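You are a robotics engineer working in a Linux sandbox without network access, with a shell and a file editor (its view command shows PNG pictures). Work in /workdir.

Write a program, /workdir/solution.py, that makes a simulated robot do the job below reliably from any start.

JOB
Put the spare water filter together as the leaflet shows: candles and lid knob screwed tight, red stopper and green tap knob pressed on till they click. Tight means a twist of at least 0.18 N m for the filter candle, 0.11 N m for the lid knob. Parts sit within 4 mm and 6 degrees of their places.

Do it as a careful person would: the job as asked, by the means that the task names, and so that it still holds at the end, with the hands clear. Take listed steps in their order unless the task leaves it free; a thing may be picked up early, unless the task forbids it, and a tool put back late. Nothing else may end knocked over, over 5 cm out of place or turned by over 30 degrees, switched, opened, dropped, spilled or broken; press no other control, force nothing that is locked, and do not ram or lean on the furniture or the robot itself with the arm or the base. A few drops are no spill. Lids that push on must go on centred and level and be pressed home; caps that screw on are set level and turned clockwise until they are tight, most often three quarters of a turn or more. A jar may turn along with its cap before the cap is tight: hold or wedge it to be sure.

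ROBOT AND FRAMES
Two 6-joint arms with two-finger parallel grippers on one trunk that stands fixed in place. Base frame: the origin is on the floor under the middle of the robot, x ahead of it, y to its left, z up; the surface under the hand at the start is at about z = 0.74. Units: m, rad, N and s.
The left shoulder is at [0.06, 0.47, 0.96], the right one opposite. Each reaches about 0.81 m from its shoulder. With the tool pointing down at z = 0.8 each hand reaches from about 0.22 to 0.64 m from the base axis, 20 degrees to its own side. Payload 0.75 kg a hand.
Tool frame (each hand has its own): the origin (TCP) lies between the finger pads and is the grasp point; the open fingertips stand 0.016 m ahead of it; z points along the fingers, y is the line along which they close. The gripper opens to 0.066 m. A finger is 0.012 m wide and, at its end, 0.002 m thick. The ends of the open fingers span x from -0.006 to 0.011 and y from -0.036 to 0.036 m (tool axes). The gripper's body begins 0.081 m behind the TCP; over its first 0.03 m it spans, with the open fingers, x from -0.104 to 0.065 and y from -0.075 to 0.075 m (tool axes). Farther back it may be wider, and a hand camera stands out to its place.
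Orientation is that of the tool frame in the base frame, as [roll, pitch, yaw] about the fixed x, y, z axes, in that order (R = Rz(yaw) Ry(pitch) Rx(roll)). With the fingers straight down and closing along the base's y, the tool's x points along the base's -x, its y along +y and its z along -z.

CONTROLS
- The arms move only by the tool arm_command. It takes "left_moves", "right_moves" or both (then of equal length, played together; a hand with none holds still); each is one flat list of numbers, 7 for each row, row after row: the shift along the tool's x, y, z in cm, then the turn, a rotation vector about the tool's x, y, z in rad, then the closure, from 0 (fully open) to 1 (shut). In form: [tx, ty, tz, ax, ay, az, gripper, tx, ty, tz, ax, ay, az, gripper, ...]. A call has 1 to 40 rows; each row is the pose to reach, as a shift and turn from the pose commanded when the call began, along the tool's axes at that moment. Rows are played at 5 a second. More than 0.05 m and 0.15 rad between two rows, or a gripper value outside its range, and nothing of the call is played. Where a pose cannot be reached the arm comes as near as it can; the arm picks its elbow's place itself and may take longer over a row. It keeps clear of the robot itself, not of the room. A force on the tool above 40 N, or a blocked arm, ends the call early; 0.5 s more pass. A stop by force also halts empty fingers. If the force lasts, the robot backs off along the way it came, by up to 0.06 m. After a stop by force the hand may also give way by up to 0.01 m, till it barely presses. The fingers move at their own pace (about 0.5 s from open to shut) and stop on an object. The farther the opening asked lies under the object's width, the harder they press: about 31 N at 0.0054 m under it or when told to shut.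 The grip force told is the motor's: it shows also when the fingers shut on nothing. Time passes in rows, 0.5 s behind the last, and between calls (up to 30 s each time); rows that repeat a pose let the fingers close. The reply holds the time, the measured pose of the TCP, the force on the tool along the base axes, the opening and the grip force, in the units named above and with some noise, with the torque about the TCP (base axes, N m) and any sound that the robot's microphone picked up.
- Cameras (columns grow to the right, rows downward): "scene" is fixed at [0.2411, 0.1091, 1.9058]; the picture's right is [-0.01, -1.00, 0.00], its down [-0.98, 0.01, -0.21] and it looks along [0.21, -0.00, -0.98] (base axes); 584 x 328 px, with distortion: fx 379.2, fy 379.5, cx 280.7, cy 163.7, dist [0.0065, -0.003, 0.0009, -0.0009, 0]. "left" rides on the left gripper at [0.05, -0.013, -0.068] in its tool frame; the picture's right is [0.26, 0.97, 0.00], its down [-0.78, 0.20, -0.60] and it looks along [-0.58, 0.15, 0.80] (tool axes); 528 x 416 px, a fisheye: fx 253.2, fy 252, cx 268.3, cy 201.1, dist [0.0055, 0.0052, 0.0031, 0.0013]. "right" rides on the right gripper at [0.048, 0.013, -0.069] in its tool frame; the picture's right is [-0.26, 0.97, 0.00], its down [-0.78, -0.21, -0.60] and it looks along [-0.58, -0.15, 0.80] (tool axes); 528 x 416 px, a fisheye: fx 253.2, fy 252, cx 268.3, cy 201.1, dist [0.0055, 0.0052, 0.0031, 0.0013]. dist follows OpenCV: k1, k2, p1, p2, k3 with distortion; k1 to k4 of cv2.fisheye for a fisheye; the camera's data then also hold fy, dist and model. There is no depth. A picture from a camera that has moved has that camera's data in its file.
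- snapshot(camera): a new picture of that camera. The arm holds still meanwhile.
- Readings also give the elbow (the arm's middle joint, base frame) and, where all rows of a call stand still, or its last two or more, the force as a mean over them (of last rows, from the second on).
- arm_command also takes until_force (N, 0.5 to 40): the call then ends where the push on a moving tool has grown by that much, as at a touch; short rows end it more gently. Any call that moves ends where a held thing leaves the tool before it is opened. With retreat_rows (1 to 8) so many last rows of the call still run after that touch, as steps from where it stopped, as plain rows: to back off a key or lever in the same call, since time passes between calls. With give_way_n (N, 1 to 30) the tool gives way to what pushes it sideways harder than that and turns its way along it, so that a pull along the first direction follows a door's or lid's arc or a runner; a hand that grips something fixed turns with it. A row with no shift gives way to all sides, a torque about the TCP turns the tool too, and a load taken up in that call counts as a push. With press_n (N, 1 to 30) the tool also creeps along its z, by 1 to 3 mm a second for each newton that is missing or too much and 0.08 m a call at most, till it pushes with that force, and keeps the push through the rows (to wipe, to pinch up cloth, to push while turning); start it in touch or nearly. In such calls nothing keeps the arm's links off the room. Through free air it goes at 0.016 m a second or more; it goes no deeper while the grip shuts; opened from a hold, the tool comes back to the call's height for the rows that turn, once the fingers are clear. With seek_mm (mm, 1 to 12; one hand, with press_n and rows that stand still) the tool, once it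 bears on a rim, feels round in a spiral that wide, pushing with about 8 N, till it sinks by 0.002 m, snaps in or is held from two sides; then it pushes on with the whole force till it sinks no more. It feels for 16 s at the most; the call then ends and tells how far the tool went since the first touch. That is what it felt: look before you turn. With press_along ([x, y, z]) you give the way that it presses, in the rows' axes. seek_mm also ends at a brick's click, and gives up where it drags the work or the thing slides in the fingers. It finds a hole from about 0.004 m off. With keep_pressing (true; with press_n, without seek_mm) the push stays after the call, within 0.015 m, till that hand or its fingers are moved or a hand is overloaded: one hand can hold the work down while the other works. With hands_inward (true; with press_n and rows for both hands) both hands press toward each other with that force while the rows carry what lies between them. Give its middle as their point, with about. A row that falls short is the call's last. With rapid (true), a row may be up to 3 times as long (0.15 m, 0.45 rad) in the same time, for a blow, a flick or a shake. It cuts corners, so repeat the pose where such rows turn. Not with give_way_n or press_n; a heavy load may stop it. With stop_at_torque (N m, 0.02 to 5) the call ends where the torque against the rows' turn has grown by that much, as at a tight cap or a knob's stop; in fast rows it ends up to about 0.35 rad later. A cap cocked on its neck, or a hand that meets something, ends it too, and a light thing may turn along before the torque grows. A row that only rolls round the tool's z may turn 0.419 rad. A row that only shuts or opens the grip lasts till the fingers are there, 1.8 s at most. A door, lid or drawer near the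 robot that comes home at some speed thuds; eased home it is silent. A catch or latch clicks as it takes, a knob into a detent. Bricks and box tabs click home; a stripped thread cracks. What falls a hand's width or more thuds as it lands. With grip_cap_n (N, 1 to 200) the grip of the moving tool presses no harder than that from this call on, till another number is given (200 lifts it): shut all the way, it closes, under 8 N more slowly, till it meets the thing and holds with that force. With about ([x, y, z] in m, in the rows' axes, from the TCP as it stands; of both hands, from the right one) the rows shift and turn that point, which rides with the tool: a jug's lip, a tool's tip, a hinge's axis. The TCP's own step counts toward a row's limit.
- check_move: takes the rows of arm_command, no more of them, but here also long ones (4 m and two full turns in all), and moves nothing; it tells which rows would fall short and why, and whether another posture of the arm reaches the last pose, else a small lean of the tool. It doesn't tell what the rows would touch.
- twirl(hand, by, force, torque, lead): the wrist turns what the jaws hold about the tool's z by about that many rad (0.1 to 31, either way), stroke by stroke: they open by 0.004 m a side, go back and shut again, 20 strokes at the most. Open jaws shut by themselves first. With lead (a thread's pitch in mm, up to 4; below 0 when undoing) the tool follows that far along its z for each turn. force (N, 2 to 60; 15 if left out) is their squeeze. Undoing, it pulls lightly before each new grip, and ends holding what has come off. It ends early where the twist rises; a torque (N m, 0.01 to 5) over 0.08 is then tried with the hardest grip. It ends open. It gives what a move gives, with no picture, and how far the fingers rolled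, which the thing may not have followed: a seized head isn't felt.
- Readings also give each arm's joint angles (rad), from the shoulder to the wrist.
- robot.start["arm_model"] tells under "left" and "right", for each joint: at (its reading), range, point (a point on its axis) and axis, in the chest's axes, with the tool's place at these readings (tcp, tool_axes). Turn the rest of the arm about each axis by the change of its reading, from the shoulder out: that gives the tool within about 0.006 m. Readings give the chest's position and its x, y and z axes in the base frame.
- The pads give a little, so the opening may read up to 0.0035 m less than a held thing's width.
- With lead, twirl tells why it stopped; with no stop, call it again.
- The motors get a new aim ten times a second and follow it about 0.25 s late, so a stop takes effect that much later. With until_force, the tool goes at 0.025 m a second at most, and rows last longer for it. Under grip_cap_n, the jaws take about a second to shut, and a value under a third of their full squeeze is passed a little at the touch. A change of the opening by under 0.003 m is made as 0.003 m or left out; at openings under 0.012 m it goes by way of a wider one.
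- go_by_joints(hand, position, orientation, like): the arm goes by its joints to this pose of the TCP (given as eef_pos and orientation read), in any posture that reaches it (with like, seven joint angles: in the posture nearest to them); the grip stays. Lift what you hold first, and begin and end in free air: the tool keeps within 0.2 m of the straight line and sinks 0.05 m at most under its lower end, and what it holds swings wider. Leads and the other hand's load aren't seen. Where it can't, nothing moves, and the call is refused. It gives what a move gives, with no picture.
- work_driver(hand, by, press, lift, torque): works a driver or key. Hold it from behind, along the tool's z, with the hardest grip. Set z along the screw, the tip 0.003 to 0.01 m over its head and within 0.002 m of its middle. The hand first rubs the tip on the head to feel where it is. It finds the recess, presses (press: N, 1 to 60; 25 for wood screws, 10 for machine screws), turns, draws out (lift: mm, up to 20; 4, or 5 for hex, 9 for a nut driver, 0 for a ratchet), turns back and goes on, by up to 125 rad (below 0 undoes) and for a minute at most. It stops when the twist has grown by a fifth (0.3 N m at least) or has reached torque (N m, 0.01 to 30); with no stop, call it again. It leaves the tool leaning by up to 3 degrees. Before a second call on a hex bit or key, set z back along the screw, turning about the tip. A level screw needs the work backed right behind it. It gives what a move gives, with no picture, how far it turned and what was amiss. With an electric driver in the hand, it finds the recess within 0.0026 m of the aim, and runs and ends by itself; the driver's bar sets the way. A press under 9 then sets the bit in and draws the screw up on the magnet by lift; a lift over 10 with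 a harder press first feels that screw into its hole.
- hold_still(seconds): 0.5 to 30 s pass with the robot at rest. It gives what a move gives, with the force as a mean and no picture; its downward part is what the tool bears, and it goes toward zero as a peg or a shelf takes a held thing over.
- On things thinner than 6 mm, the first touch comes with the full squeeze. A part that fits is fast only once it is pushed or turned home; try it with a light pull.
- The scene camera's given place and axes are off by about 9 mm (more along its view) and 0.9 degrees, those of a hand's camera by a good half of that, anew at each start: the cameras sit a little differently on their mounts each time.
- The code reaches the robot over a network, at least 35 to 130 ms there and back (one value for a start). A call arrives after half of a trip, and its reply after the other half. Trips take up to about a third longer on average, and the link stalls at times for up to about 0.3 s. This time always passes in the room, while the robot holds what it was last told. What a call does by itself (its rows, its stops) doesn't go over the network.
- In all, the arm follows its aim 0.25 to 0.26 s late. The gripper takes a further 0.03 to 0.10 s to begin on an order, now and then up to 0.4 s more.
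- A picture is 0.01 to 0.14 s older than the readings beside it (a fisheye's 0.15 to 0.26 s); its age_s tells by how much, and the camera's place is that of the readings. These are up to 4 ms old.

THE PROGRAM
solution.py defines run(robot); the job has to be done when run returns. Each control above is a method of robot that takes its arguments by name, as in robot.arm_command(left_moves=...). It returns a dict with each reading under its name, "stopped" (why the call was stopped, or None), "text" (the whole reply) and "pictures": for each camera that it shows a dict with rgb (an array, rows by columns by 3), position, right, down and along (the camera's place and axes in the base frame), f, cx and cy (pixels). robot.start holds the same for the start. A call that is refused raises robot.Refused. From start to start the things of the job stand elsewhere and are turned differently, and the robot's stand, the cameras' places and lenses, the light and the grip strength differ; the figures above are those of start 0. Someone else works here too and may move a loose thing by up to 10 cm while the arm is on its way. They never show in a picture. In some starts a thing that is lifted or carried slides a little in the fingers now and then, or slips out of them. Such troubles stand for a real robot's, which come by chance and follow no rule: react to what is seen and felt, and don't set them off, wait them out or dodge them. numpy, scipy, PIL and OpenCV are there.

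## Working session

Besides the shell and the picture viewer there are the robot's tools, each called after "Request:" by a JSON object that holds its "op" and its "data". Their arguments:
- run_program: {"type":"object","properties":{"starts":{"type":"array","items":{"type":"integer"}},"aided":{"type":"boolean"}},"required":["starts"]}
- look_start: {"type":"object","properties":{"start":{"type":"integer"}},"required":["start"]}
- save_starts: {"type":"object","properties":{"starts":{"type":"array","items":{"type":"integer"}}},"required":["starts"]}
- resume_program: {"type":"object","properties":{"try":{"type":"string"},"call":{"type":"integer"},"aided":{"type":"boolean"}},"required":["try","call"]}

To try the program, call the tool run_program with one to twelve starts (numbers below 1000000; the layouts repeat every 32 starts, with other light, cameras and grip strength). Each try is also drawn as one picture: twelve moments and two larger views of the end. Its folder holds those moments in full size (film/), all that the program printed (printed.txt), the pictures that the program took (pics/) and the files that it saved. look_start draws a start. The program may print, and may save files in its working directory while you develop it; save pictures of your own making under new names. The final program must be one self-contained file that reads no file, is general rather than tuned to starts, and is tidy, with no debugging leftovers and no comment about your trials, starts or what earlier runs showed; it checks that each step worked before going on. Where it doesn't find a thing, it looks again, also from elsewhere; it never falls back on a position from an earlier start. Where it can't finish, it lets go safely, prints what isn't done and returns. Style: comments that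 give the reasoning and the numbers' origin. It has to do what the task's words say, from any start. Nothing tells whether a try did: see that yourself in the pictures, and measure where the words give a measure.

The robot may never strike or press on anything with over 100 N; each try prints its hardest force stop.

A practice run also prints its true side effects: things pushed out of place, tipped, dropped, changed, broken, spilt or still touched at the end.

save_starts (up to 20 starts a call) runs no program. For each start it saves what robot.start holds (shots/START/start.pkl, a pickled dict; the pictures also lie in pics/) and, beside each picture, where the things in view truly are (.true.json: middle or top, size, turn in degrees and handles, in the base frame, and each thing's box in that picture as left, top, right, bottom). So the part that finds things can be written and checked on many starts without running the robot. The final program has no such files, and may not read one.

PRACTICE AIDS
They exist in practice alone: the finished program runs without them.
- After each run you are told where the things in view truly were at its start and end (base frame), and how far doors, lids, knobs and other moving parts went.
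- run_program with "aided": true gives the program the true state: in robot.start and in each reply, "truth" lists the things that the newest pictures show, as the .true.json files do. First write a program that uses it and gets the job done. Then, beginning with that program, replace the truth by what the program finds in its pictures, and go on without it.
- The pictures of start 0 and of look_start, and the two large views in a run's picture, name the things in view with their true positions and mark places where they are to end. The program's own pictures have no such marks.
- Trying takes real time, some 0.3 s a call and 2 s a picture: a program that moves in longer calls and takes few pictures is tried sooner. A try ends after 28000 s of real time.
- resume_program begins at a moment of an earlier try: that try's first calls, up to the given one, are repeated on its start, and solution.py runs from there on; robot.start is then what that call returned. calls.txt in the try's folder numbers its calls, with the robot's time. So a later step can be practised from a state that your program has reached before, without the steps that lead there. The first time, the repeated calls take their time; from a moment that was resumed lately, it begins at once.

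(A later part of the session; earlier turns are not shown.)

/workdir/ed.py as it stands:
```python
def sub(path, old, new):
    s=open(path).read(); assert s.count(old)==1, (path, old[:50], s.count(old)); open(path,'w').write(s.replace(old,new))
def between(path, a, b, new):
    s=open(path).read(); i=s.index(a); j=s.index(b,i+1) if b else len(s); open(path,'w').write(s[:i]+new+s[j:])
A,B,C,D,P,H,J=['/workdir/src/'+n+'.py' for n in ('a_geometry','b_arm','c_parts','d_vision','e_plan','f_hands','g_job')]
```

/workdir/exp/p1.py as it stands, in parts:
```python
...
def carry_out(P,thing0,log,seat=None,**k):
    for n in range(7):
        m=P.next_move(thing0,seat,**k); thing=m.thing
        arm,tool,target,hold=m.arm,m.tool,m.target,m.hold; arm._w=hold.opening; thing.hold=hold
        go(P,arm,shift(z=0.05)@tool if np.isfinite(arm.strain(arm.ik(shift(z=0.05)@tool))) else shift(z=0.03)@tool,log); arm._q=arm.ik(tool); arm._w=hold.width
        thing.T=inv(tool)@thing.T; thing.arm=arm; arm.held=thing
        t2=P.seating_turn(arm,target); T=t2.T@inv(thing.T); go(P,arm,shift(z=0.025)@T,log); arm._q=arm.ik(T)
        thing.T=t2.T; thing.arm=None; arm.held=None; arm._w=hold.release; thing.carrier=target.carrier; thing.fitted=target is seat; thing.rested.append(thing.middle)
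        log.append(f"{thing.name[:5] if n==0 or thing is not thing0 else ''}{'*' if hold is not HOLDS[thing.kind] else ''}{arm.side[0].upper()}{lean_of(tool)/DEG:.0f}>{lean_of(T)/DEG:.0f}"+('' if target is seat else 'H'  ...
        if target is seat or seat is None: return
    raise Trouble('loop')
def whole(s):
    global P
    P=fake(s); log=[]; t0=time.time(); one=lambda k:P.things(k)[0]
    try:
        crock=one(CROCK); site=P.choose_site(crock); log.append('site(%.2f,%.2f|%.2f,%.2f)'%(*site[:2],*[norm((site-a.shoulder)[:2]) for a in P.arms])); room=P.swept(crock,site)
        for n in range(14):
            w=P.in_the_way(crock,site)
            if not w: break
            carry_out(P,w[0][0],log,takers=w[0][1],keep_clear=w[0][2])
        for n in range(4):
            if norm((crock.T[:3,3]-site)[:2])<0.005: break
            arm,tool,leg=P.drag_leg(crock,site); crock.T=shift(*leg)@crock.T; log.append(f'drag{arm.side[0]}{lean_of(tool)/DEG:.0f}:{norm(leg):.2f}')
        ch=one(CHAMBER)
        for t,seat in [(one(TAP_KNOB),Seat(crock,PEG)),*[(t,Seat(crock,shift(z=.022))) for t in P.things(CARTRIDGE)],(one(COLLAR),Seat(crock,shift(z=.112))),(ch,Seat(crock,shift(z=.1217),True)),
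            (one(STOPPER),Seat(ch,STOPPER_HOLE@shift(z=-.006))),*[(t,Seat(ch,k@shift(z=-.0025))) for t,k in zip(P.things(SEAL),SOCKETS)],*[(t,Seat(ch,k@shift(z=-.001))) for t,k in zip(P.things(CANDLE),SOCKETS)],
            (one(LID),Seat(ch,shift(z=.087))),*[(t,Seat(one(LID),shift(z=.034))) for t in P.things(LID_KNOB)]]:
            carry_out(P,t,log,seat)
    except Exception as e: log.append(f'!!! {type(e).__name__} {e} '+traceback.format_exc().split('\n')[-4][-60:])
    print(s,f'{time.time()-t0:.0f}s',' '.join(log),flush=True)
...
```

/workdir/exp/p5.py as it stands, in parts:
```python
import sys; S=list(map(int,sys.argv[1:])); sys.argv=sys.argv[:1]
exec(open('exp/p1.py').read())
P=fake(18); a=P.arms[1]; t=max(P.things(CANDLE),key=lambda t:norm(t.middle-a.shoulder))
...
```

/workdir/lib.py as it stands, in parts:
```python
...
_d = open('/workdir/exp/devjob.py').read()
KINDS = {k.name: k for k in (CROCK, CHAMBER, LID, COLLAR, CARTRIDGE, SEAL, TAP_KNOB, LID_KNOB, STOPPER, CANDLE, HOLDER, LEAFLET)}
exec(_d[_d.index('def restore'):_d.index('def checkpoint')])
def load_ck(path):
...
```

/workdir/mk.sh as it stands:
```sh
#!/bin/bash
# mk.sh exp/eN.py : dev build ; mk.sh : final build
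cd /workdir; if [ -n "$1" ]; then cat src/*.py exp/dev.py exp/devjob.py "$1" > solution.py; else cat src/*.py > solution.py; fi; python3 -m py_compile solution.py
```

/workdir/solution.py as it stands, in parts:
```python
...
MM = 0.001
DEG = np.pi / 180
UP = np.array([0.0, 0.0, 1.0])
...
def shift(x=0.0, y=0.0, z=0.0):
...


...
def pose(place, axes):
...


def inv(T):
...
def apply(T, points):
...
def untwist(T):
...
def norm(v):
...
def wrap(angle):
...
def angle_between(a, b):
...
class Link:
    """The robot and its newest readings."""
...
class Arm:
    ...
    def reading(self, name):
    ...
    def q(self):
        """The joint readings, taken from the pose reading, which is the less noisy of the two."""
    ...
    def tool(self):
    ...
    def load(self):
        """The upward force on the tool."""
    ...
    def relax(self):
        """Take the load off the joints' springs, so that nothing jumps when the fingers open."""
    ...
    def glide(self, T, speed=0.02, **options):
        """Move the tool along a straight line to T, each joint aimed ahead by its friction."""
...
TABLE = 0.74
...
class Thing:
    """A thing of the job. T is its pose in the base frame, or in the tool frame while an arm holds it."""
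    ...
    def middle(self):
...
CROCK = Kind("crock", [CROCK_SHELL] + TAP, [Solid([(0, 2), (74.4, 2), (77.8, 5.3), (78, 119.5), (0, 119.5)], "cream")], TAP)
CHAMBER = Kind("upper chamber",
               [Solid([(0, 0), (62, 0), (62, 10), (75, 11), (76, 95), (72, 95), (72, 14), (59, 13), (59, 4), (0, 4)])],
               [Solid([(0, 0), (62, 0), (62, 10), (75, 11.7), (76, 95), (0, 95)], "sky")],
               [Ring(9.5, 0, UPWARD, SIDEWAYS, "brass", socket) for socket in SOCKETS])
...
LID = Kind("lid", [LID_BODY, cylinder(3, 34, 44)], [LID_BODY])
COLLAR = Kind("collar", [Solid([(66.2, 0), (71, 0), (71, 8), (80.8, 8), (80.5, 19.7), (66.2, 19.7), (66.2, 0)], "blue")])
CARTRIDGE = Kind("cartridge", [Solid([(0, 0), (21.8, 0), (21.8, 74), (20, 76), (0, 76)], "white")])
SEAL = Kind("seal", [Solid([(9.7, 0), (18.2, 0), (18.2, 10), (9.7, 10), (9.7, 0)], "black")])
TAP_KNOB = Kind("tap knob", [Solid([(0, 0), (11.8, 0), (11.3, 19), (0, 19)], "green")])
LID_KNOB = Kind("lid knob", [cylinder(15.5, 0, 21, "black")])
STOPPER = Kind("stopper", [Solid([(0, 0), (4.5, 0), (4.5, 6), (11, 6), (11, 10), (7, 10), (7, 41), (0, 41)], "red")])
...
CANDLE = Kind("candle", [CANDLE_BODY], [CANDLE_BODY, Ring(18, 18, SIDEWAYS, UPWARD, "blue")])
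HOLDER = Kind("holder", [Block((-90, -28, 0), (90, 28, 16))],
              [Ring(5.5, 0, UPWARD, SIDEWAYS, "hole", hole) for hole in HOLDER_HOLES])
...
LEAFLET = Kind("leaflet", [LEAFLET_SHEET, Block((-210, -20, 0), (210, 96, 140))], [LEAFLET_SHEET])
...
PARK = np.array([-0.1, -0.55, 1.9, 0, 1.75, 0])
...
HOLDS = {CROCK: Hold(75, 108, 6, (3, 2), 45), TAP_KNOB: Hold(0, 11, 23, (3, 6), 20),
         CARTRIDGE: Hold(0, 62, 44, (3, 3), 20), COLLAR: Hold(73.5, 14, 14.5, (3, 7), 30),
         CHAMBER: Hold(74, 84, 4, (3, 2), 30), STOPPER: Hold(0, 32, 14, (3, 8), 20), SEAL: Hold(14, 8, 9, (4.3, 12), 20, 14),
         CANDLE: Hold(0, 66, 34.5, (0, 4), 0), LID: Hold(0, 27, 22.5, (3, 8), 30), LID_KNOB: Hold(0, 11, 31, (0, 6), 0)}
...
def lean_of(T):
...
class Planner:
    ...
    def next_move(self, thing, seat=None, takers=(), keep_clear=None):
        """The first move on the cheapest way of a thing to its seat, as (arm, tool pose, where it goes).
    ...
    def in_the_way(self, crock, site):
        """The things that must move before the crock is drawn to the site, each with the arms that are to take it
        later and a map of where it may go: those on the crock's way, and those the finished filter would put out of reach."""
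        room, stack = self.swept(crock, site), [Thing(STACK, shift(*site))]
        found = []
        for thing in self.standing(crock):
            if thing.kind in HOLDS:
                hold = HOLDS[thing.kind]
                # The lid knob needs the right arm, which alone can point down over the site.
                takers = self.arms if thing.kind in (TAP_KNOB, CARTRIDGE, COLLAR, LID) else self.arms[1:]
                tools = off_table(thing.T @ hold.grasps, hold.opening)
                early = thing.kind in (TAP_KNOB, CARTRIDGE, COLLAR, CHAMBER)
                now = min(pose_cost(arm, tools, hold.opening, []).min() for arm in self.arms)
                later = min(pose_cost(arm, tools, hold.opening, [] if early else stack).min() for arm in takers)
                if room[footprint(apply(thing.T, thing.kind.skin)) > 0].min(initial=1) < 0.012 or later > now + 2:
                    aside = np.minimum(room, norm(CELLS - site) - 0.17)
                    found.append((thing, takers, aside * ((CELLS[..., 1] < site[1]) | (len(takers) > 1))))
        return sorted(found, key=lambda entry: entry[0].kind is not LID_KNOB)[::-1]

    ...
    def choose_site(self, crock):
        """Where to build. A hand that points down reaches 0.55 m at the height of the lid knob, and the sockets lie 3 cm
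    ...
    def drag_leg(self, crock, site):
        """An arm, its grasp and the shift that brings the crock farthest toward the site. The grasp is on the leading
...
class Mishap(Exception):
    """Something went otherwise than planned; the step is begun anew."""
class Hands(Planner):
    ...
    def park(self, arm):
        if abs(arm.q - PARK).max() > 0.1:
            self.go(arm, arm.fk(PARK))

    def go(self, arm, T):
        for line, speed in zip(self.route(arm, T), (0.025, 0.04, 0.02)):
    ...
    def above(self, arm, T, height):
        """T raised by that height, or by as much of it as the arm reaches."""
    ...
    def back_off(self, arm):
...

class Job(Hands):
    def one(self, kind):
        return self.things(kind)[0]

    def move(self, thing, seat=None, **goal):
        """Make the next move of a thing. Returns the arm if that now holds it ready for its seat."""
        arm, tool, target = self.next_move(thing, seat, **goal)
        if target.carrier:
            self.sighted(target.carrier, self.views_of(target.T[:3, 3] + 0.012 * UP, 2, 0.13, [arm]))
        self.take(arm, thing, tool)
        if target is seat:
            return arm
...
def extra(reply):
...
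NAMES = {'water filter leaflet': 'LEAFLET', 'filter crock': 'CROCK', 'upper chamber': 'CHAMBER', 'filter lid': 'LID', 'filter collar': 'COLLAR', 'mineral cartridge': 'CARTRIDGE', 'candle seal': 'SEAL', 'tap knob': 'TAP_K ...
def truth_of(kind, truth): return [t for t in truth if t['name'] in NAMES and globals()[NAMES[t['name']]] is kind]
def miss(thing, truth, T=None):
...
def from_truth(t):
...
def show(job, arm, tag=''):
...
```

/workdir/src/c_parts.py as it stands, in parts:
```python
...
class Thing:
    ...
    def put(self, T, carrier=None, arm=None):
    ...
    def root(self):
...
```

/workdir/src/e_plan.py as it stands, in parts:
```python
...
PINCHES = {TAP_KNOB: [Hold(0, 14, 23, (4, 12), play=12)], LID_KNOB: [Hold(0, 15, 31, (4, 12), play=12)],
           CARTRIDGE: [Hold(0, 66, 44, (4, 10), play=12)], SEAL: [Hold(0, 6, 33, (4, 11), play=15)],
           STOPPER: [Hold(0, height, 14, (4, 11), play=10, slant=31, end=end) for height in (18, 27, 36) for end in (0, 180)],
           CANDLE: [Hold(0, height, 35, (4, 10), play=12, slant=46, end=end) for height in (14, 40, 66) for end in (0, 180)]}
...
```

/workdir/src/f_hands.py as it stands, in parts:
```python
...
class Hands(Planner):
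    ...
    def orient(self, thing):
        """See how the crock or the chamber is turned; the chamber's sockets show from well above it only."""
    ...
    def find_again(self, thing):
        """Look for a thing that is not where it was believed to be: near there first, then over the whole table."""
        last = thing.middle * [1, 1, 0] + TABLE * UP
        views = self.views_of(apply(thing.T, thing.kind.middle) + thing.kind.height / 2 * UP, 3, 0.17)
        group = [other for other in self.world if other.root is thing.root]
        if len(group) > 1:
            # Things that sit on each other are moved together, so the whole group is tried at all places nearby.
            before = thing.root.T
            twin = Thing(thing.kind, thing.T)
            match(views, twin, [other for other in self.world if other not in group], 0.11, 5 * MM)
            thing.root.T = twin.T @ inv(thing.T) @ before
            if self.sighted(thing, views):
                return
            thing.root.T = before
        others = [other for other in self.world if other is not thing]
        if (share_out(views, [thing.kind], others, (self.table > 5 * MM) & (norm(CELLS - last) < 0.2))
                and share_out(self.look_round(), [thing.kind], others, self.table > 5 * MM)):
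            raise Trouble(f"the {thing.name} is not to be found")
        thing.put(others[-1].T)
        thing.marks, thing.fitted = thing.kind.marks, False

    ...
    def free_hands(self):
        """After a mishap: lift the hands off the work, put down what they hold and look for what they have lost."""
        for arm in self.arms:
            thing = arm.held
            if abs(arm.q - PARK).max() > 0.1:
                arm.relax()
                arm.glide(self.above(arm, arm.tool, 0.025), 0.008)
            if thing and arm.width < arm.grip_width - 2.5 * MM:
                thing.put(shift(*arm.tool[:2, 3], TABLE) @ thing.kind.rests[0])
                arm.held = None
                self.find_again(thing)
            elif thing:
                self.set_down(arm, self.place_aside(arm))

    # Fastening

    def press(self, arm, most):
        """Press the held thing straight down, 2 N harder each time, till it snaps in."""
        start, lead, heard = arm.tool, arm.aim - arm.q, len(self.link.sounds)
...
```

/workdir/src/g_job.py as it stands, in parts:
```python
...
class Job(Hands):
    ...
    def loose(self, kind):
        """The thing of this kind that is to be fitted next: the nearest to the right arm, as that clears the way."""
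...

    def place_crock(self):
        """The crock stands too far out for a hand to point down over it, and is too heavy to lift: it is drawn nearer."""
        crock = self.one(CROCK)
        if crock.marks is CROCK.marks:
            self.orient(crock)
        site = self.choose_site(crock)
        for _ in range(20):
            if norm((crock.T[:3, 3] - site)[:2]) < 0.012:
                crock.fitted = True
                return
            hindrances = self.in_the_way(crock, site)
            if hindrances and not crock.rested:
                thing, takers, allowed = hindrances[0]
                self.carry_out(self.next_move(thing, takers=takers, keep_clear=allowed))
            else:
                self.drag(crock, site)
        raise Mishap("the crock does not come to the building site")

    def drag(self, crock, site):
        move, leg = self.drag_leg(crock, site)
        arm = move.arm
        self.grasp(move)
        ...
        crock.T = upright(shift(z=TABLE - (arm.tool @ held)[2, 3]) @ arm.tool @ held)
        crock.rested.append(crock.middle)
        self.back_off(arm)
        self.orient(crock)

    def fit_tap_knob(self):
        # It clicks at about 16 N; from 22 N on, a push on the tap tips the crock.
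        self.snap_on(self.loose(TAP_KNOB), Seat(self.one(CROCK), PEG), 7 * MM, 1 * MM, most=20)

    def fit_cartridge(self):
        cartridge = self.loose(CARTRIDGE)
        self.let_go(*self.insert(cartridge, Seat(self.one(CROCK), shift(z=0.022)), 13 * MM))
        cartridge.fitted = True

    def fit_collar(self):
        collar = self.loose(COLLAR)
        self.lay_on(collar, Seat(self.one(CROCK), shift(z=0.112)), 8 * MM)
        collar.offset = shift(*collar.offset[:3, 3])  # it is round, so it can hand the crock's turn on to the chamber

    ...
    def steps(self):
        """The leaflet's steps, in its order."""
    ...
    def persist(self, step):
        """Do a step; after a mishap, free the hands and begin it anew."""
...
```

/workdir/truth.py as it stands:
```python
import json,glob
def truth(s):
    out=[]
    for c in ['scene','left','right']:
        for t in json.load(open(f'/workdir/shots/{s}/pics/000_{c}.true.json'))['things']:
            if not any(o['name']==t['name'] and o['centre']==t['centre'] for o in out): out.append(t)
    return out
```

```bash
cd /workdir; python3 - <<'EOF'
from ed import *
between(J,'    def place_crock','    def drag(','''    def place_crock(self):
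        """The crock stands too far out for a hand to point down over it, and is too heavy to lift: it is drawn nearer.
        While its rim is free, this also brings it back if somebody has moved it."""
        crock = self.one(CROCK)
        if crock.marks is CROCK.marks:
            self.orient(crock)
        if self.site is None:
            self.site = self.choose_site(crock)
        for _ in range(20):
            if norm((crock.T[:3, 3] - self.site)[:2]) < (0.025 if crock.fitted else 0.012):
                crock.fitted = True
                return
            hindrances = self.in_the_way(crock, self.site)
            if hindrances:
                thing, takers, allowed = hindrances[0]
                self.carry_out(self.next_move(thing, takers=takers, keep_clear=allowed))
            else:
                self.drag(crock)
        raise Mishap("the crock does not come to the building site")

''')
sub(J,'''    def drag(self, crock, site):
        move, leg = self.drag_leg(crock, site)''','''    def drag(self, crock):
        move, leg = self.drag_leg(crock, self.site)''')
sub(J,'''        crock.rested.append(crock.middle)
''','')
sub(J,'''class Job(Hands):
''','''class Job(Hands):
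    site = None

''')
sub(J,'''        # It clicks at about 16 N; from''','''        self.place_crock()
        # It clicks at about 16 N; from''')
sub(J,'''        cartridge = self.loose(CARTRIDGE)
''','''        self.place_crock()
        cartridge = self.loose(CARTRIDGE)
''')
sub(J,'''        collar = self.loose(COLLAR)
''','''        self.place_crock()
        collar = self.loose(COLLAR)
''')
sub(P,'''            if thing.kind in HOLDS:
                hold = HOLDS[thing.kind]
                # The lid''','''            if thing.kind in HOLDS and not thing.fitted:
                hold = HOLDS[thing.kind]
                # The lid''')
sub(H,'''            if abs(arm.q - PARK).max() > 0.1:
                arm.relax()
                arm.glide(self.above(arm, arm.tool, 0.025), 0.008)
            if thing and''','''            if thing:
                arm.relax()
                arm.glide(self.above(arm, arm.tool, 0.025), 0.008)
            elif abs(arm.q - PARK).max() > 0.1:
                arm.relax()
                self.back_off(arm)
            if thing and''')
sub(H,'''            if self.sighted(thing, views):
                return
            thing.root.T = before''','''            if self.sighted(thing, views):
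                return
            thing.root.T = before''')
sub('exp/p1.py',"thing.T=inv(tool)@thing.T; thing.arm=arm;","thing.put(inv(tool)@thing.T,arm=arm);")
sub('exp/p1.py',"thing.T=t2.T; thing.arm=None; arm.held=None; arm._w=hold.release; thing.carrier=target.carrier;","thing.put(t2.T,target.carrier); arm.held=None; arm._w=hold.release;")
sub('exp/p1.py',"arm,tool,leg=P.drag_leg(crock,site);","m,leg=P.drag_leg(crock,site); arm,tool=m.arm,m.tool;")
sub('exp/p1.py',"STOPPER_HOLE@shift(z=-.006)","STOPPER_HOLE@shift(z=.0038)")
sub('exp/p1.py',"k@shift(z=-.0025)","k@shift(z=.003)")
sub('exp/p1.py',"k@shift(z=-.001)","k@shift(z=.004)")
EOF
cat > exp/devjob.py <<'EOF'


# ---- dev wrapper: logging and checkpoints
import os, time, traceback
KINDS = {k.name: k for k in (CROCK, CHAMBER, LID, COLLAR, CARTRIDGE, SEAL, TAP_KNOB, LID_KNOB, STOPPER, CANDLE, HOLDER, LEAFLET)}
ALL_HOLDS = [h for k in HOLDS for h in [HOLDS[k]] + PINCHES.get(k, [])]
def state_of(job):
    W = job.world
    return dict(arms=[{k: v for k, v in a.__dict__.items() if k not in ('link', 'held')} for a in job.arms], calls=CALLS[0],
                things=[(t.name, {k: v for k, v in t.__dict__.items() if k not in ('kind', 'arm', 'marks', 'carrier', 'hold')}, t.arm and t.arm.side, len(t.marks) > len(t.kind.marks),
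                         t.carrier and W.index(t.carrier), t.hold and ALL_HOLDS.index(t.hold)) for t in W],
                rest={k: v for k, v in job.__dict__.items() if k in ('table', 'site')})
def restore(job, s):
    for a, d in zip(job.arms, s['arms']): a.__dict__.update(d); a.held = None
    job.world = []; job.__dict__.update(s['rest'])
    for n, d, side, keyed, carrier, hold in s['things']:
        t = Thing(KINDS[n], np.eye(4)); t.__dict__.update(d); job.world.append(t); t.hold = None if hold is None else ALL_HOLDS[hold]
        if keyed: t.marks = t.kind.marks + t.kind.keys
        if side: t.arm = [a for a in job.arms if a.side == side][0]; t.arm.held = t
    for t, e in zip(job.world, s['things']): t.carrier = None if e[4] is None else job.world[e[4]]
# ---- end of shared part
LOG = open('log.txt', 'w'); CALLS = [0]; T0 = time.time(); SPENT = [0.0]
def log(*a): print(f'[{CALLS[0]}]', *a, file=LOG, flush=True)
def print_(*a): log('MISHAP', *a)
_print = print
def print(*a, **k): (_print if k else print_)(*a, **k)
_call = Link.call; LAST = {}
def call(self, control, **k):
    t = time.time(); r = _call(self, control, **k); CALLS[0] += 1; SPENT[0] += time.time() - t
    if r.get('stopped') or 'heard' in r['text']: log('   >>', control, {a: b for a, b in k.items() if 'moves' not in a}, re.sub('; the commanded pose.*|the force on the tool changed by as much as was asked', '', extra(r)))
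    if 'truth' in r:
        now = {}
        for e in r['truth']: now.setdefault(e['name'], []).append(np.array(e['centre']))
        hands = np.array([r.get(s + '_eef_pos', self.reply[s + '_eef_pos']) for s in ('left', 'right')])
        for n, ps in now.items():
            if n in LAST and len(LAST[n]) == len(ps):
                for p in ps:
                    o = min(LAST[n], key=lambda o: norm(o - p))
                    if norm(o - p) > 0.008 and norm(hands - p).min() > 0.13 and LAST.get('#' + n) == CALLS[0] - 1: log('   MOVED', n, o, p, 'hands', norm(hands - p).round(2))
            LAST[n] = ps; LAST['#' + n] = CALLS[0]
    return r
Link.call = call
def checkpoint(job, name):
    pickle.dump(state_of(job), open(f'ck_{name}.pkl', 'wb')); log('CHECKPOINT', name, f't={job.link.reply["time"]:.0f} real={time.time() - T0:.0f} in calls={SPENT[0]:.0f} cpu={time.process_time():.0f}')
def resume(job, path):
    s = pickle.load(open('/workdir/runs/' + path, 'rb')); restore(job, s); CALLS[0] = s['calls']
def where(job, thing):
    T = thing.T if thing.arm is None else thing.arm.tool @ thing.T
    return miss(thing, job.link.reply['truth'], T) if 'truth' in job.link.reply else thing.name
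_look = Hands.look
def look(self, arm):
    v = _look(self, arm)
    pickle.dump((arm.side, v.lens, arm.width, state_of(self), self.link.reply.get('truth')), open(f'view_{CALLS[0]:04d}.pkl', 'wb')); v.n = CALLS[0]
    return v
Hands.look = look
_sighted = Hands.sighted
def sighted(self, thing, views, *a, **k):
    before = thing.T; r = _sighted(self, thing, views, *a, **k); d = inv(before) @ thing.T
    log(f'  saw {"held " if thing.arm else ""}{where(self, thing)} score {thing.score:.2f} n {thing.in_sight:.0f} moved {norm(thing.middle - apply(before, thing.kind.middle)) / MM:.1f}/{norm(untwist(d)[3:]) / DEG:.1f}')
    return r
Hands.sighted = sighted
def traced(name, show=lambda self, r, *a, **k: ''):
    f = getattr(Job, name)
    def g(self, *a, **k):
        r = f(self, *a, **k); log(f' {name} {show(self, r, *a, **k)}'); return r
    setattr(Job, name, g)
def rel(job, thing, carrier):
    """true place of thing's middle in the carrier's true frame, mm"""
    if 'truth' not in job.link.reply: return ''
    tt = job.link.reply['truth']; T = thing.T if thing.arm is None else thing.arm.tool @ thing.T; m = apply(T, thing.kind.middle)
    a = truth_of(thing.kind, tt); c = truth_of(carrier.kind, tt)
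    if not a or not c: return 'no truth'
    a = min(a, key=lambda t: norm(m - t['centre'])); C = from_truth(c[0]).T
    return f"{thing.name} in {carrier.name}: {' '.join('%.1f' % v for v in apply(inv(C), a['centre']) / MM)} tilt {a['tilt']} yaw {a['yaw']:.0f}/{c[0]['yaw']:.0f}"
def stack(job):
    tt = job.link.reply.get('truth', []); c = truth_of(CROCK, tt)
    if not c: return 'no crock in truth'
    C = from_truth(c[0]).T; C[2, 3] = TABLE
    return f"STACK {(C[:2, 3] / MM).round(0)} {c[0]['yaw']} t{c[0]['tilt']} " + ' '.join(f"| {t['name'].split()[-1]} {' '.join('%.0f' % v for v in apply(inv(C), t['centre']) / MM)}" + (f" y{wrap((t['yaw'] - c[0]['yaw']) * DEG) / DEG:.0f}" if 'chamber' in t['name'] else '') + (f" t{t['tilt']}" if t['tilt'] else '')
        for t in tt if t['name'] in NAMES and t is not c[0] and norm((t['centre'] - C[:3, 3])[:2]) < 0.125 and t['centre'][2] > 0.775)
traced('next_move', lambda s, m, *a, **k: f'{m.thing.name} {m.arm.side} {"" if m.hold is HOLDS[m.thing.kind] else "pinch "}lean {lean_of(m.tool) / DEG:.0f} cost {m.cost:.1f} from {m.thing.middle[:2].round(3)} -> {m.target.carrier and m.target.carrier.name} {m.target.T[:3, 3].round(3)}')
traced('grasp', lambda s, r, m: f'{m.thing.name} width {m.arm.width / MM:.1f} tool miss {((m.arm.tool[:3, 3] - m.tool[:3, 3]) / MM).round(1)}')
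SEAT = [None]
_hover = Job.hover
def hover(self, arm, seat, depth):
    SEAT[0] = seat; return _hover(self, arm, seat, depth)
Job.hover = hover
traced('lower', lambda s, r, arm, *a, **k: f'{r / MM:.1f} F {arm.load:.0f}' + (f' held {where(s, arm.held)} | {rel(s, arm.held, SEAT[0].carrier) if SEAT[0] and SEAT[0].carrier else ""}' if arm.held else ''))
_let_go = Job.let_go
def let_go(self, arm, seat):
    t = arm.held; _let_go(self, arm, seat); log(' let_go', where(self, t), rel(self, t, seat.carrier) if seat.carrier else '')
Job.let_go = let_go
traced('press', lambda s, r, arm, most: f'F {arm.load:.0f}')
traced('drag_leg', lambda s, r, *a: f'{r[0].arm.side} {r[1]}')
traced('misfit', lambda s, e, t, seat: f'{t.name} {(e[:3, 3] / MM).round(1)} tilt {angle_between(e[:3, 2], UP) / DEG:.1f} yaw {np.arctan2(e[1, 0], e[0, 0]) / DEG:.1f} | {rel(s, t, seat.carrier)}')
traced('find_again', lambda s, r, t: where(s, t))
traced('screw', lambda s, r, *a: f'{r}')
_turning = Job.turning
def turning(self, arm, centre, angles, *a, **k):
    part = arm.tool @ arm.held.T
    log(f'    turn q5 {arm.q[5]:.2f} twist {arm.twist:.3f} T {arm.reading("torque")[2]:.2f} F {np.round(arm.reading("wrist_force")).astype(int)} off {((part[:3, 3] - centre) / MM).round(1)} w {arm.width / MM:.1f} | {rel(self, arm.held, SEAT[0].carrier)}')
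    return _turning(self, arm, centre, angles, *a, **k)
Job.turning = turning
def begin(robot):
    """A job, resumed from the checkpoint of /workdir/exp/resume.txt (lines: run/ck) whose time fits, else fresh."""
    job = Job(robot); job.stage = 0
    if robot.start['time'] > 1:
        S = [(p, pickle.load(open('/workdir/runs/' + p, 'rb'))) for p in open('/workdir/exp/resume.txt').read().split()]
        p = min(S, key=lambda e: sum(abs(d['aim'] - a.q).sum() for d, a in zip(e[1]['arms'], job.arms)))[0]
        resume(job, p); log('resumed', p); job.stage = int(p.split('ck_')[1][:-4]) + 1
    return job
def whole(robot, last=99):
    job = begin(robot)
    try:
        for k, (name, step) in list(enumerate(job.steps()))[job.stage:last + 1]:
            log('STEP', name); job.persist(step); log(stack(job)); checkpoint(job, k)
        log('DONE')
    except Exception: log('FAILED', traceback.format_exc())
    return job
EOF
cat > exp/full.py <<'EOF'
def run(robot): whole(robot)
EOF
python3 - <<'EOF'
import re
s=open('/workdir/lib.py').read()
s=s.replace("exec(_d[_d.index('def restore'):_d.index('def checkpoint')])","exec(_d[_d.index('ALL_HOLDS ='):_d.index('# ---- end of shared')])")
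open('/workdir/lib.py','w').write(s)
EOF
./mk.sh exp/full.py && python3 -m pyflakes solution.py 2>/dev/null | head; OMP_NUM_THREADS=1 python3 exp/p1.py 14
```

```text
14 17s site(0.35,-0.08|0.62,0.48) lid kL0>0(0.30,0.04) lid kR0>0(0.46,-0.28) dragr0:0.12 tap kR5>5 cartrL10>10 collaL0>0 upperR20>20 stoppR7>7(0.53,-0.15) R47>50H R5>5 sealR0>0 sealR0>0 candlR46>45H R0>0 candlR32>60H R0>0 lidL30>30 lid kR0>0
```

Request:
{"op": "run_program", "data": {"starts": [14,3,8,29], "aided": true}}

```text
start 14: the program ran to its end; ended at 662 s after 485 calls; force stops 0; side effects: none; picture: runs/022_start14/film.png
truly, at the start (base frame, m): filter crock middle [0.435, -0.056, 0.8], turned -77.0 degrees; mineral cartridge middle [0.438, 0.302, 0.778], turned 16.0 degrees; filter collar middle [0.541, 0.178, 0.75], turned -89.0 degrees; upper chamber middle [0.7, -0.227, 0.787], turned -160.0 degrees; filter lid middle [0.334, 0.163, 0.762], turned -90.0 degrees; candle seal middle [0.499, -0.227, 0.745], turned 41.0 degrees; candle seal middle [0.555, -0.437, 0.745], turned -138.0 degrees; tap knob middle [0.277, -0.234, 0.75], turned 121.0 degrees; blanking stopper middle [0.337, -0.27, 0.749], turned -143.0 degrees; lid knob middle [0.424, 0.388, 0.751], turned -21.0 degrees; filter candle middle [0.421, -0.503, 0.757], turned 166.0 degrees; filter candle middle [0.536, -0.341, 0.757], turned -11.0 degrees; candle holder middle [0.37, -0.385, 0.748], turned -90.0 degrees
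truly, at the end (base frame, m): filter crock middle [0.319, -0.087, 0.8], turned -77.0 degrees; mineral cartridge middle [0.438, 0.302, 0.778], turned 16.0 degrees; filter collar middle [0.541, 0.178, 0.75], turned -89.0 degrees; upper chamber middle [0.7, -0.227, 0.787], turned -160.0 degrees; filter lid middle [0.334, 0.163, 0.762], turned -90.0 degrees; candle seal middle [0.499, -0.227, 0.745], turned 41.0 degrees; candle seal middle [0.555, -0.437, 0.745], turned -138.0 degrees; tap knob middle [0.536, -0.1, 0.75], turned 15.0 degrees; blanking stopper middle [0.337, -0.27, 0.749], turned -143.0 degrees; lid knob middle [0.459, -0.277, 0.751], turned -19.0 degrees; filter candle middle [0.421, -0.503, 0.757], turned 166.0 degrees; filter candle middle [0.536, -0.341, 0.757], turned -11.0 degrees; candle holder middle [0.37, -0.385, 0.748], turned -90.0 degrees

start 3: the program ran to its end; ended at 1515 s after 1174 calls; force stops 0; side effects: wf seal1 is still touched; picture: runs/022_start3/film.png
truly, at the start (base frame, m): filter crock middle [0.433, -0.043, 0.8], turned 86.0 degrees; mineral cartridge middle [0.353, 0.294, 0.778], turned 121.0 degrees; filter collar middle [0.498, 0.186, 0.75], turned -95.0 degrees; upper chamber middle [0.49, -0.25, 0.787], turned -90.0 degrees; filter lid middle [0.305, 0.137, 0.762], turned -92.0 degrees; candle seal middle [0.422, -0.502, 0.745], turned -89.0 degrees; candle seal middle [0.619, -0.276, 0.745], turned -97.0 degrees; tap knob middle [0.37, -0.178, 0.75], turned -56.0 degrees; blanking stopper middle [0.566, -0.343, 0.749], turned 1.0 degrees; lid knob middle [0.559, 0.394, 0.751], turned -118.0 degrees; filter candle middle [0.315, -0.209, 0.757], turned 11.0 degrees; filter candle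 middle [0.472, -0.397, 0.757], turned 135.0 degrees; candle holder middle [0.32, -0.385, 0.748], turned -90.0 degrees
truly, at the end (base frame, m): filter crock middle [0.315, -0.058, 0.8], turned 86.0 degrees; mineral cartridge middle [0.29, -0.057, 0.8], turned -82.0 degrees; filter collar middle [0.288, -0.056, 0.862], turned 168.0 degrees; upper chamber middle [0.288, -0.057, 0.909], turned 88.0 degrees; filter lid middle [0.305, 0.137, 0.762], turned -92.0 degrees; candle seal middle [0.299, -0.087, 0.87], turned -116.0 degrees; candle seal middle [0.412, -0.146, 0.772], turned -102.0 degrees; tap knob middle [0.409, -0.064, 0.806], turned -20.0 degrees; blanking stopper middle [0.252, -0.056, 0.886], turned -141.0 degrees; lid knob middle [0.255, -0.261, 0.751], turned 3.0 degrees; filter candle middle [0.566, -0.444, 0.757], turned -129.0 degrees; filter candle middle [0.472, -0.397, 0.757], turned 135.0 degrees; candle holder middle [0.317, -0.388, 0.748], turned -88.0 degrees; water filter leaflet middle [0.75, 0.062, 0.873], turned -103.0 degrees

start 8: the program ran to its end; ended at 1001 s after 781 calls; force stops 1, the hardest at 40 N; side effects: wf plug is still touched; picture: runs/022_start8/film.png
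truly, at the start (base frame, m): filter crock middle [0.509, -0.121, 0.8], turned -94.0 degrees; mineral cartridge middle [0.535, 0.242, 0.778], turned -12.0 degrees; filter collar middle [0.503, 0.108, 0.75], turned -90.0 degrees; upper chamber middle [0.526, -0.309, 0.787], turned 3.0 degrees; filter lid middle [0.32, 0.092, 0.762], turned 87.0 degrees; candle seal middle [0.53, -0.534, 0.745], turned 127.0 degrees; candle seal middle [0.537, -0.438, 0.745], turned -96.0 degrees; tap knob middle [0.357, -0.072, 0.75], turned -53.0 degrees; blanking stopper middle [0.263, -0.562, 0.749], turned 63.0 degrees; lid knob middle [0.425, 0.329, 0.751], turned -36.0 degrees; filter candle middle [0.407, -0.45, 0.757], turned 154.0 degrees; filter candle middle [0.347, -0.257, 0.757], turned 69.0 degrees; candle holder middle [0.32, -0.435, 0.748], turned -90.0 degrees; water filter leaflet middle [0.709, 0.201, 0.873], turned -87.0 degrees; mug middle [0.77, -0.52, 0.787], turned 110.0 degrees
truly, at the end (base frame, m): filter crock middle [0.325, -0.079, 0.8], turned -94.0 degrees; mineral cartridge middle [0.351, -0.081, 0.8], turned 179.0 degrees; filter collar middle [0.352, -0.081, 0.862], turned -93.0 degrees; upper chamber middle [0.353, -0.083, 0.909], turned -94.0 degrees; filter lid middle [0.32, 0.092, 0.762], turned 87.0 degrees; candle seal middle [0.53, -0.534, 0.745], turned 127.0 degrees; candle seal middle [0.537, -0.438, 0.745], turned -96.0 degrees; tap knob middle [0.231, -0.073, 0.806], turned -87.0 degrees; blanking stopper middle [0.339, -0.396, 0.764], turned -80.0 degrees; lid knob middle [0.264, -0.281, 0.751], turned 7.0 degrees; filter candle middle [0.407, -0.45, 0.757], turned 154.0 degrees; filter candle middle [0.347, -0.257, 0.757],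 turned 69.0 degrees; candle holder middle [0.326, -0.46, 0.748], turned -90.0 degrees

start 29: the program ran to its end; ended at 688 s after 547 calls; force stops 0; side effects: none; picture: runs/022_start29/film.png
truly, at the start (base frame, m): filter crock middle [0.484, -0.102, 0.8], turned 179.0 degrees; mineral cartridge middle [0.603, 0.235, 0.778], turned -1.0 degrees; filter collar middle [0.555, 0.105, 0.75], turned -90.0 degrees; upper chamber middle [0.648, -0.353, 0.787], turned -22.0 degrees; filter lid middle [0.367, 0.157, 0.762], turned -83.0 degrees; candle seal middle [0.531, -0.498, 0.745], turned 103.0 degrees; candle seal middle [0.304, -0.443, 0.745], turned 120.0 degrees; tap knob middle [0.339, -0.228, 0.75], turned 142.0 degrees; blanking stopper middle [0.457, -0.457, 0.749], turned -174.0 degrees; lid knob middle [0.434, 0.372, 0.751], turned -92.0 degrees; filter candle middle [0.473, -0.614, 0.757], turned -66.0 degrees; filter candle middle [0.331, -0.142, 0.757], turned 172.0 degrees; candle holder middle [0.37, -0.435, 0.748], turned -90.0 degrees
truly, at the end (base frame, m): filter crock middle [0.319, -0.053, 0.8], turned 177.0 degrees; mineral cartridge middle [0.317, -0.078, 0.8], turned -33.0 degrees; filter collar middle [0.317, -0.079, 0.862], turned -35.0 degrees; upper chamber middle [0.648, -0.353, 0.787], turned -22.0 degrees; filter lid middle [0.367, 0.157, 0.762], turned -83.0 degrees; candle seal middle [0.531, -0.498, 0.745], turned 103.0 degrees; candle seal middle [0.304, -0.443, 0.745], turned 120.0 degrees; tap knob middle [0.324, 0.041, 0.806], turned 134.0 degrees; blanking stopper middle [0.457, -0.457, 0.749], turned -174.0 degrees; lid knob middle [0.353, -0.287, 0.751], turned 156.0 degrees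; filter candle middle [0.473, -0.614, 0.757], turned -66.0 degrees; filter candle middle [0.453, -0.305, 0.757], turned -129.0 degrees; candle holder middle [0.37, -0.435, 0.748], turned -90.0 degrees
```

```bash
cd /workdir; for s in 14 29; do echo == $s; grep -n "MISHAP\|CHECKPOINT\|FAILED\|MOVED\|STACK\|Trouble\|Error" runs/022_start$s/log.txt | cut -c1-200; done; sed -n '/STEP press the tap/,$p' runs/022_start14/log.txt | cut -c1-200 | head -60
```

```text
== 14
2:[64] STACK [460. -50.] -77.0 t0 
3:[64] CHECKPOINT 0 t=109 real=150 in calls=115 cpu=19
27:[162] STACK [344. -81.] -77.0 t0 
28:[162] CHECKPOINT 1 t=267 real=323 in calls=283 cpu=24
41:[208] MISHAP nothing is under the tap knob; trying again
56:[271] MISHAP nothing is under the tap knob; trying again
70:[319] MISHAP the crock is not where it was; trying again
85:[386] MISHAP nothing is under the tap knob; trying again
99:[434] MISHAP the crock is not where it was; trying again
107:[485] MISHAP the tap knob was not where it had been; trying again
108:[485] FAILED Traceback (most recent call last):
113:    raise Trouble("it went wrong too often")
114:<run_path>.Trouble: it went wrong too often
== 29
2:[64] STACK [ 484. -128.] 179.0 t0 
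3:[64] CHECKPOINT 0 t=104 real=152 in calls=117 cpu=20
35:[206] STACK [318. -79.] 177.0 t0 
36:[206] CHECKPOINT 1 t=312 real=388 in calls=346 cpu=27
52:[271] STACK [318. -79.] 177.0 t0 | knob -0 -120 66
53:[271] CHECKPOINT 2 t=382 real=468 in calls=424 cpu=28
67:[342] STACK [318. -79.] 177.0 t0 | cartridge 1 -1 60 | knob -0 -120 66
68:[342] CHECKPOINT 3 t=465 real=546 in calls=501 cpu=29
83:[404] STACK [318. -79.] 177.0 t0 | cartridge 1 -1 60 | collar 1 0 122 | knob -0 -120 66
84:[404] CHECKPOINT 4 t=531 real=613 in calls=566 cpu=31
92:[442] MISHAP the upper chamber was not where it had been; trying again
95:[464] MISHAP the upper chamber was not where it had been; trying again
98:[487] MISHAP the upper chamber was not where it had been; trying again
101:[507] MISHAP the upper chamber was not where it had been; trying again
104:[527] MISHAP the upper chamber was not where it had been; trying again
107:[547] MISHAP the upper chamber was not where it had been; trying again
108:[547] FAILED Traceback (most recent call last):
113:    raise Trouble("it went wrong too often")
114:<run_path>.Trouble: it went wrong too often
[162] STEP press the tap knob on
[162]  next_move tap knob right lean 0 cost 0.3 from [ 0.279 -0.236] -> crock [ 0.375 -0.2    0.795]
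[169]   saw crock 34.0 -20.8 -1.2 yaw 91.5 score 0.48 n 377 moved 1.0/0.9
[175]   saw tap knob 1.9 -2.1 0.1 score 0.67 n 43 moved 0.7/0.1
[182]  lower -0.8 F 3
[183]  grasp tap knob width 22.4 tool miss [ 0.3  0.7 -0.7]
[186]   saw held tap knob 3.1 -1.3 -0.3 tilt 0/1 score 0.66 n 29 moved 0.5/0.1
[190]   saw held tap knob 2.9 -2.1 -0.5 score 0.63 n 29 moved 0.1/0.0
[190]   saw crock 33.3 -20.8 -1.3 yaw 91.8 score 0.24 n 96 moved 0.7/0.3
[194]   saw held tap knob 2.3 -1.0 -0.2 tilt 1/1 score 0.52 n 29 moved 0.2/0.0
[194]   saw crock 33.6 -20.8 -1.3 yaw 91.5 score 0.19 n 81 moved 0.3/0.3
[208]  lower -1.9 F 1 held tap knob 2.4 -2.0 0.2 tilt 1/1 | tap knob in crock: 120.3 1.6 57.0 tilt 1 yaw 49/-77
[208] MISHAP nothing is under the tap knob; trying again
[217]   saw held tap knob 2.2 -2.4 -0.8 score 0.62 n 29 moved 0.1/0.1
[223]  lower 3.1 F 6 held tap knob 3.2 -1.7 -0.4 | 
[226]  let_go tap knob 4.0 -1.1 -0.5 
[226]  next_move tap knob right lean 5 cost 0.3 from [ 0.44 -0.2 ] -> crock [ 0.376 -0.199  0.795]
[235]   saw crock 33.6 -20.4 -0.3 yaw 92.3 score 0.35 n 227 moved 1.0/0.9
[240]   saw tap knob 2.6 -2.3 -0.7 score 0.61 n 43 moved 1.9/0.1
[245]  lower 0.3 F 4
[246]  grasp tap knob width 22.4 tool miss [-0.1 -0.   0.3]
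[249]   saw held tap knob 2.5 -2.5 -0.8 score 0.59 n 28 moved 0.5/0.0
[255]   saw held tap knob 3.1 -1.3 -0.6 tilt 0/1 score 0.65 n 28 moved 0.1/0.0
[255]   saw crock 33.2 -20.3 0.3 yaw 92.3 score 0.44 n 162 moved 0.7/0.2
[259]   saw held tap knob 2.4 -1.9 -0.7 tilt 1/1 score 0.53 n 28 moved 0.0/0.0
[259]   saw crock 33.9 -20.7 -0.0 yaw 92.1 score 0.50 n 169 moved 0.9/0.2
[271]  lower 0.4 F 1 held tap knob 2.8 -1.6 -0.0 tilt 1/1 | tap knob in crock: 119.8 3.8 61.0 tilt 1 yaw 55/-77
[271] MISHAP nothing is under the tap knob; trying again
[279]   saw held tap knob 2.5 -1.7 -0.6 score 0.44 n 28 moved 0.1/0.1
[284]  lower 3.6 F 10 held tap knob 2.0 -0.8 0.1 | 
[287]  let_go tap knob 2.9 -1.1 -0.5 
[287]  next_move tap knob right lean 5 cost 0.5 from [ 0.3  -0.22] -> crock [ 0.378 -0.199  0.796]
[295]   saw crock 33.8 -20.3 0.7 yaw 92.3 score 0.33 n 228 moved 0.9/0.5
[300]   saw tap knob 1.9 -1.2 -1.0 score 0.54 n 42 moved 1.1/0.1
[306]  lower 0.2 F 7
[307]  grasp tap knob width 22.4 tool miss [-0.9  0.   0.2]
[310]   saw held tap knob 2.7 -1.3 -0.2 score 0.48 n 28 moved 0.6/0.1
[315]   saw held tap knob 2.9 -1.7 -0.6 score 0.62 n 28 moved 0.4/0.1
[315]   saw crock 33.6 -20.3 0.6 yaw 92.3 score 0.19 n 86 moved 0.2/0.0
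[319]   saw held tap knob 2.6 -1.6 0.1 tilt 1/1 score 0.61 n 28 moved 0.0/0.0
[319]   saw crock 33.6 -20.3 0.6 yaw 92.3 score 0.02 n 55 moved 0.0/0.0
[319] MISHAP the crock is not where it was; trying again
[330]   saw held tap knob 3.0 -1.8 -0.8 score 0.37 n 28 moved 0.2/0.0
[335]  lower 3.6 F 8 held tap knob 2.9 -1.8 0.1 | 
[338]  let_go tap knob 4.9 -0.1 -0.5 
[338]  next_move tap knob right lean 0 cost 0.2 from [ 0.48 -0.16] -> crock [ 0.377 -0.198  0.796]
[347]   saw crock 33.6 -20.6 0.2 yaw 92.4 score 0.36 n 232 moved 0.5/0.3
[354]   saw tap knob 1.6 -2.5 -1.1 score 0.59 n 44 moved 4.1/0.1
[365]  lower 0.3 F 3
[366]  grasp tap knob width 22.8 tool miss [0.2 0.6 0.1]
[369]   saw held tap knob 2.3 -2.3 -0.7 tilt 1/1 score 0.62 n 28 moved 0.7/0.0
[374]   saw held tap knob 3.2 -1.9 0.0 tilt 0/1 score 0.47 n 28 moved 0.1/0.0
[374]   saw crock 33.8 -20.4 0.2 yaw 92.4 score 0.33 n 125 moved 0.3/0.0
[378]   saw held tap knob 2.8 -1.6 0.2 score 0.25 n 28 moved 0.5/0.1
[378]   saw crock 33.9 -20.7 -0.3 yaw 92.5 score 0.31 n 124 moved 0.6/0.2
[386]  lower -0.0 F 1 held tap knob 2.2 -1.5 0.1 | tap knob in crock: 120.8 3.6 60.0 tilt 0 yaw -34/-77
[386] MISHAP nothing is under the tap knob; trying again
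[394]   saw held tap knob 2.9 -1.6 -0.7 score 0.67 n 28 moved 0.1/0.0
[400]  lower 3.5 F 5 held tap knob 2.8 -1.4 0.0 | 
[403]  let_go tap knob 1.0 -3.1 -0.5 
```

```bash
cd /workdir; sed -n '1,28p' runs/022_start14/log.txt | cut -c1-170; echo; sed -n '84,107p' runs/022_start29/log.txt | cut -c1-170
```

```text
[0] STEP find the parts
[64] STACK [460. -50.] -77.0 t0 
[64] CHECKPOINT 0 t=109 real=150 in calls=115 cpu=19
[64] STEP place the crock
[64]  next_move lid knob left lean 0 cost 7.9 from [0.426 0.388] -> None [0.3  0.04 0.74]
[71]   saw lid knob 1.7 0.2 -0.8 score 0.45 n 53 moved 0.4/0.2
[77]  lower 0.5 F 1
[78]  grasp lid knob width 30.4 tool miss [0.6 0.7 0.1]
[81]   saw held lid knob 2.1 0.6 -0.0 tilt 1/1 score 0.66 n 38 moved 1.1/0.0
[87]   saw held lid knob 1.5 0.3 -0.4 tilt 0/1 score 0.49 n 38 moved 0.2/0.1
[91]  lower 4.3 F 8 held lid knob 1.6 0.0 -0.2 tilt 0/1 | 
[94]  let_go lid knob -0.0 1.0 -0.5 
[94]  next_move lid knob right lean 0 cost 3.7 from [0.3  0.04] -> None [ 0.46 -0.28  0.74]
[103]   saw lid knob 1.3 -1.6 -0.7 score 0.40 n 55 moved 2.9/0.1
[110]  lower 0.2 F 2
[111]  grasp lid knob width 30.0 tool miss [ 0.9 -1.1  0.1]
[114]   saw held lid knob 1.5 -1.9 -0.5 score 0.66 n 39 moved 1.3/0.0
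[121]   saw held lid knob 2.3 -2.5 0.1 tilt 0/1 score 0.58 n 39 moved 0.1/0.0
[129]  lower 3.9 F 9 held lid knob 1.6 -2.3 -0.6 tilt 0/1 | 
[132]  let_go lid knob 1.0 -3.0 -0.5 
[132]  drag_leg right [-0.1141 -0.0288  0.    ]
[137]   saw crock 2.0 -1.7 -0.2 yaw 0.1 score 0.67 n 205 moved 0.4/0.5
[144]  lower 0.3 F 1
[146]  grasp crock width 6.9 tool miss [-0.1 -0.7  0. ]
[162]   saw crock 1.7 -1.6 -0.4 yaw -0.3 score 0.56 n 299 moved 2.3/1.0
[162]   saw crock 33.3 -21.1 -0.6 yaw 90.7 score 0.74 n 216 moved 0.6/1.1
[162] STACK [344. -81.] -77.0 t0 
[162] CHECKPOINT 1 t=267 real=323 in calls=283 cpu=24

[404] CHECKPOINT 4 t=531 real=613 in calls=566 cpu=31
[404] STEP put the upper chamber on
[411]   saw upper chamber -281.0 517.8 -1.2 yaw 24.6 score 0.24 n 194 moved 3.7/3.2
[411]   saw upper chamber -280.7 518.0 -1.2 yaw 27.0 score 0.24 n 196 moved 0.3/2.4
[411]  next_move upper chamber left lean 0 cost 0.5 from [0.367 0.165] -> collar [ 0.319 -0.074  0.863]
[420]   saw collar 1.7 5.1 0.6 score 0.67 n 379 moved 0.2/0.1
[429]   saw upper chamber -280.7 518.0 -1.2 yaw 27.0 score 0.17 n 34 moved 0.0/0.0
[442]  find_again upper chamber -283.2 516.2 0.5 yaw 22.2
[442] MISHAP the upper chamber was not where it had been; trying again
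[452]   saw upper chamber -283.2 516.2 0.5 yaw 22.2 score 0.12 n 162 moved 0.0/0.0
[464]  find_again upper chamber -282.9 515.7 0.5 yaw 22.1
[464] MISHAP the upper chamber was not where it had been; trying again
[474]   saw upper chamber -282.9 515.7 0.5 yaw 22.1 score 0.12 n 163 moved 0.0/0.0
[487]  find_again upper chamber -282.9 515.9 0.5 yaw 22.1
[487] MISHAP the upper chamber was not where it had been; trying again
[496]   saw upper chamber -282.9 515.9 0.5 yaw 22.1 score 0.12 n 164 moved 0.0/0.0
[507]  find_again upper chamber -283.2 516.1 0.5 yaw 22.2
[507] MISHAP the upper chamber was not where it had been; trying again
[516]   saw upper chamber -283.2 516.1 0.5 yaw 22.2 score 0.12 n 161 moved 0.0/0.0
[527]  find_again upper chamber -283.0 515.9 0.5 yaw 22.0
[527] MISHAP the upper chamber was not where it had been; trying again
[535]   saw upper chamber -283.0 515.9 0.5 yaw 22.0 score 0.11 n 161 moved 0.0/0.0
[547]  find_again upper chamber -283.2 515.8 0.5 yaw 22.1
[547] MISHAP the upper chamber was not where it had been; trying again
```

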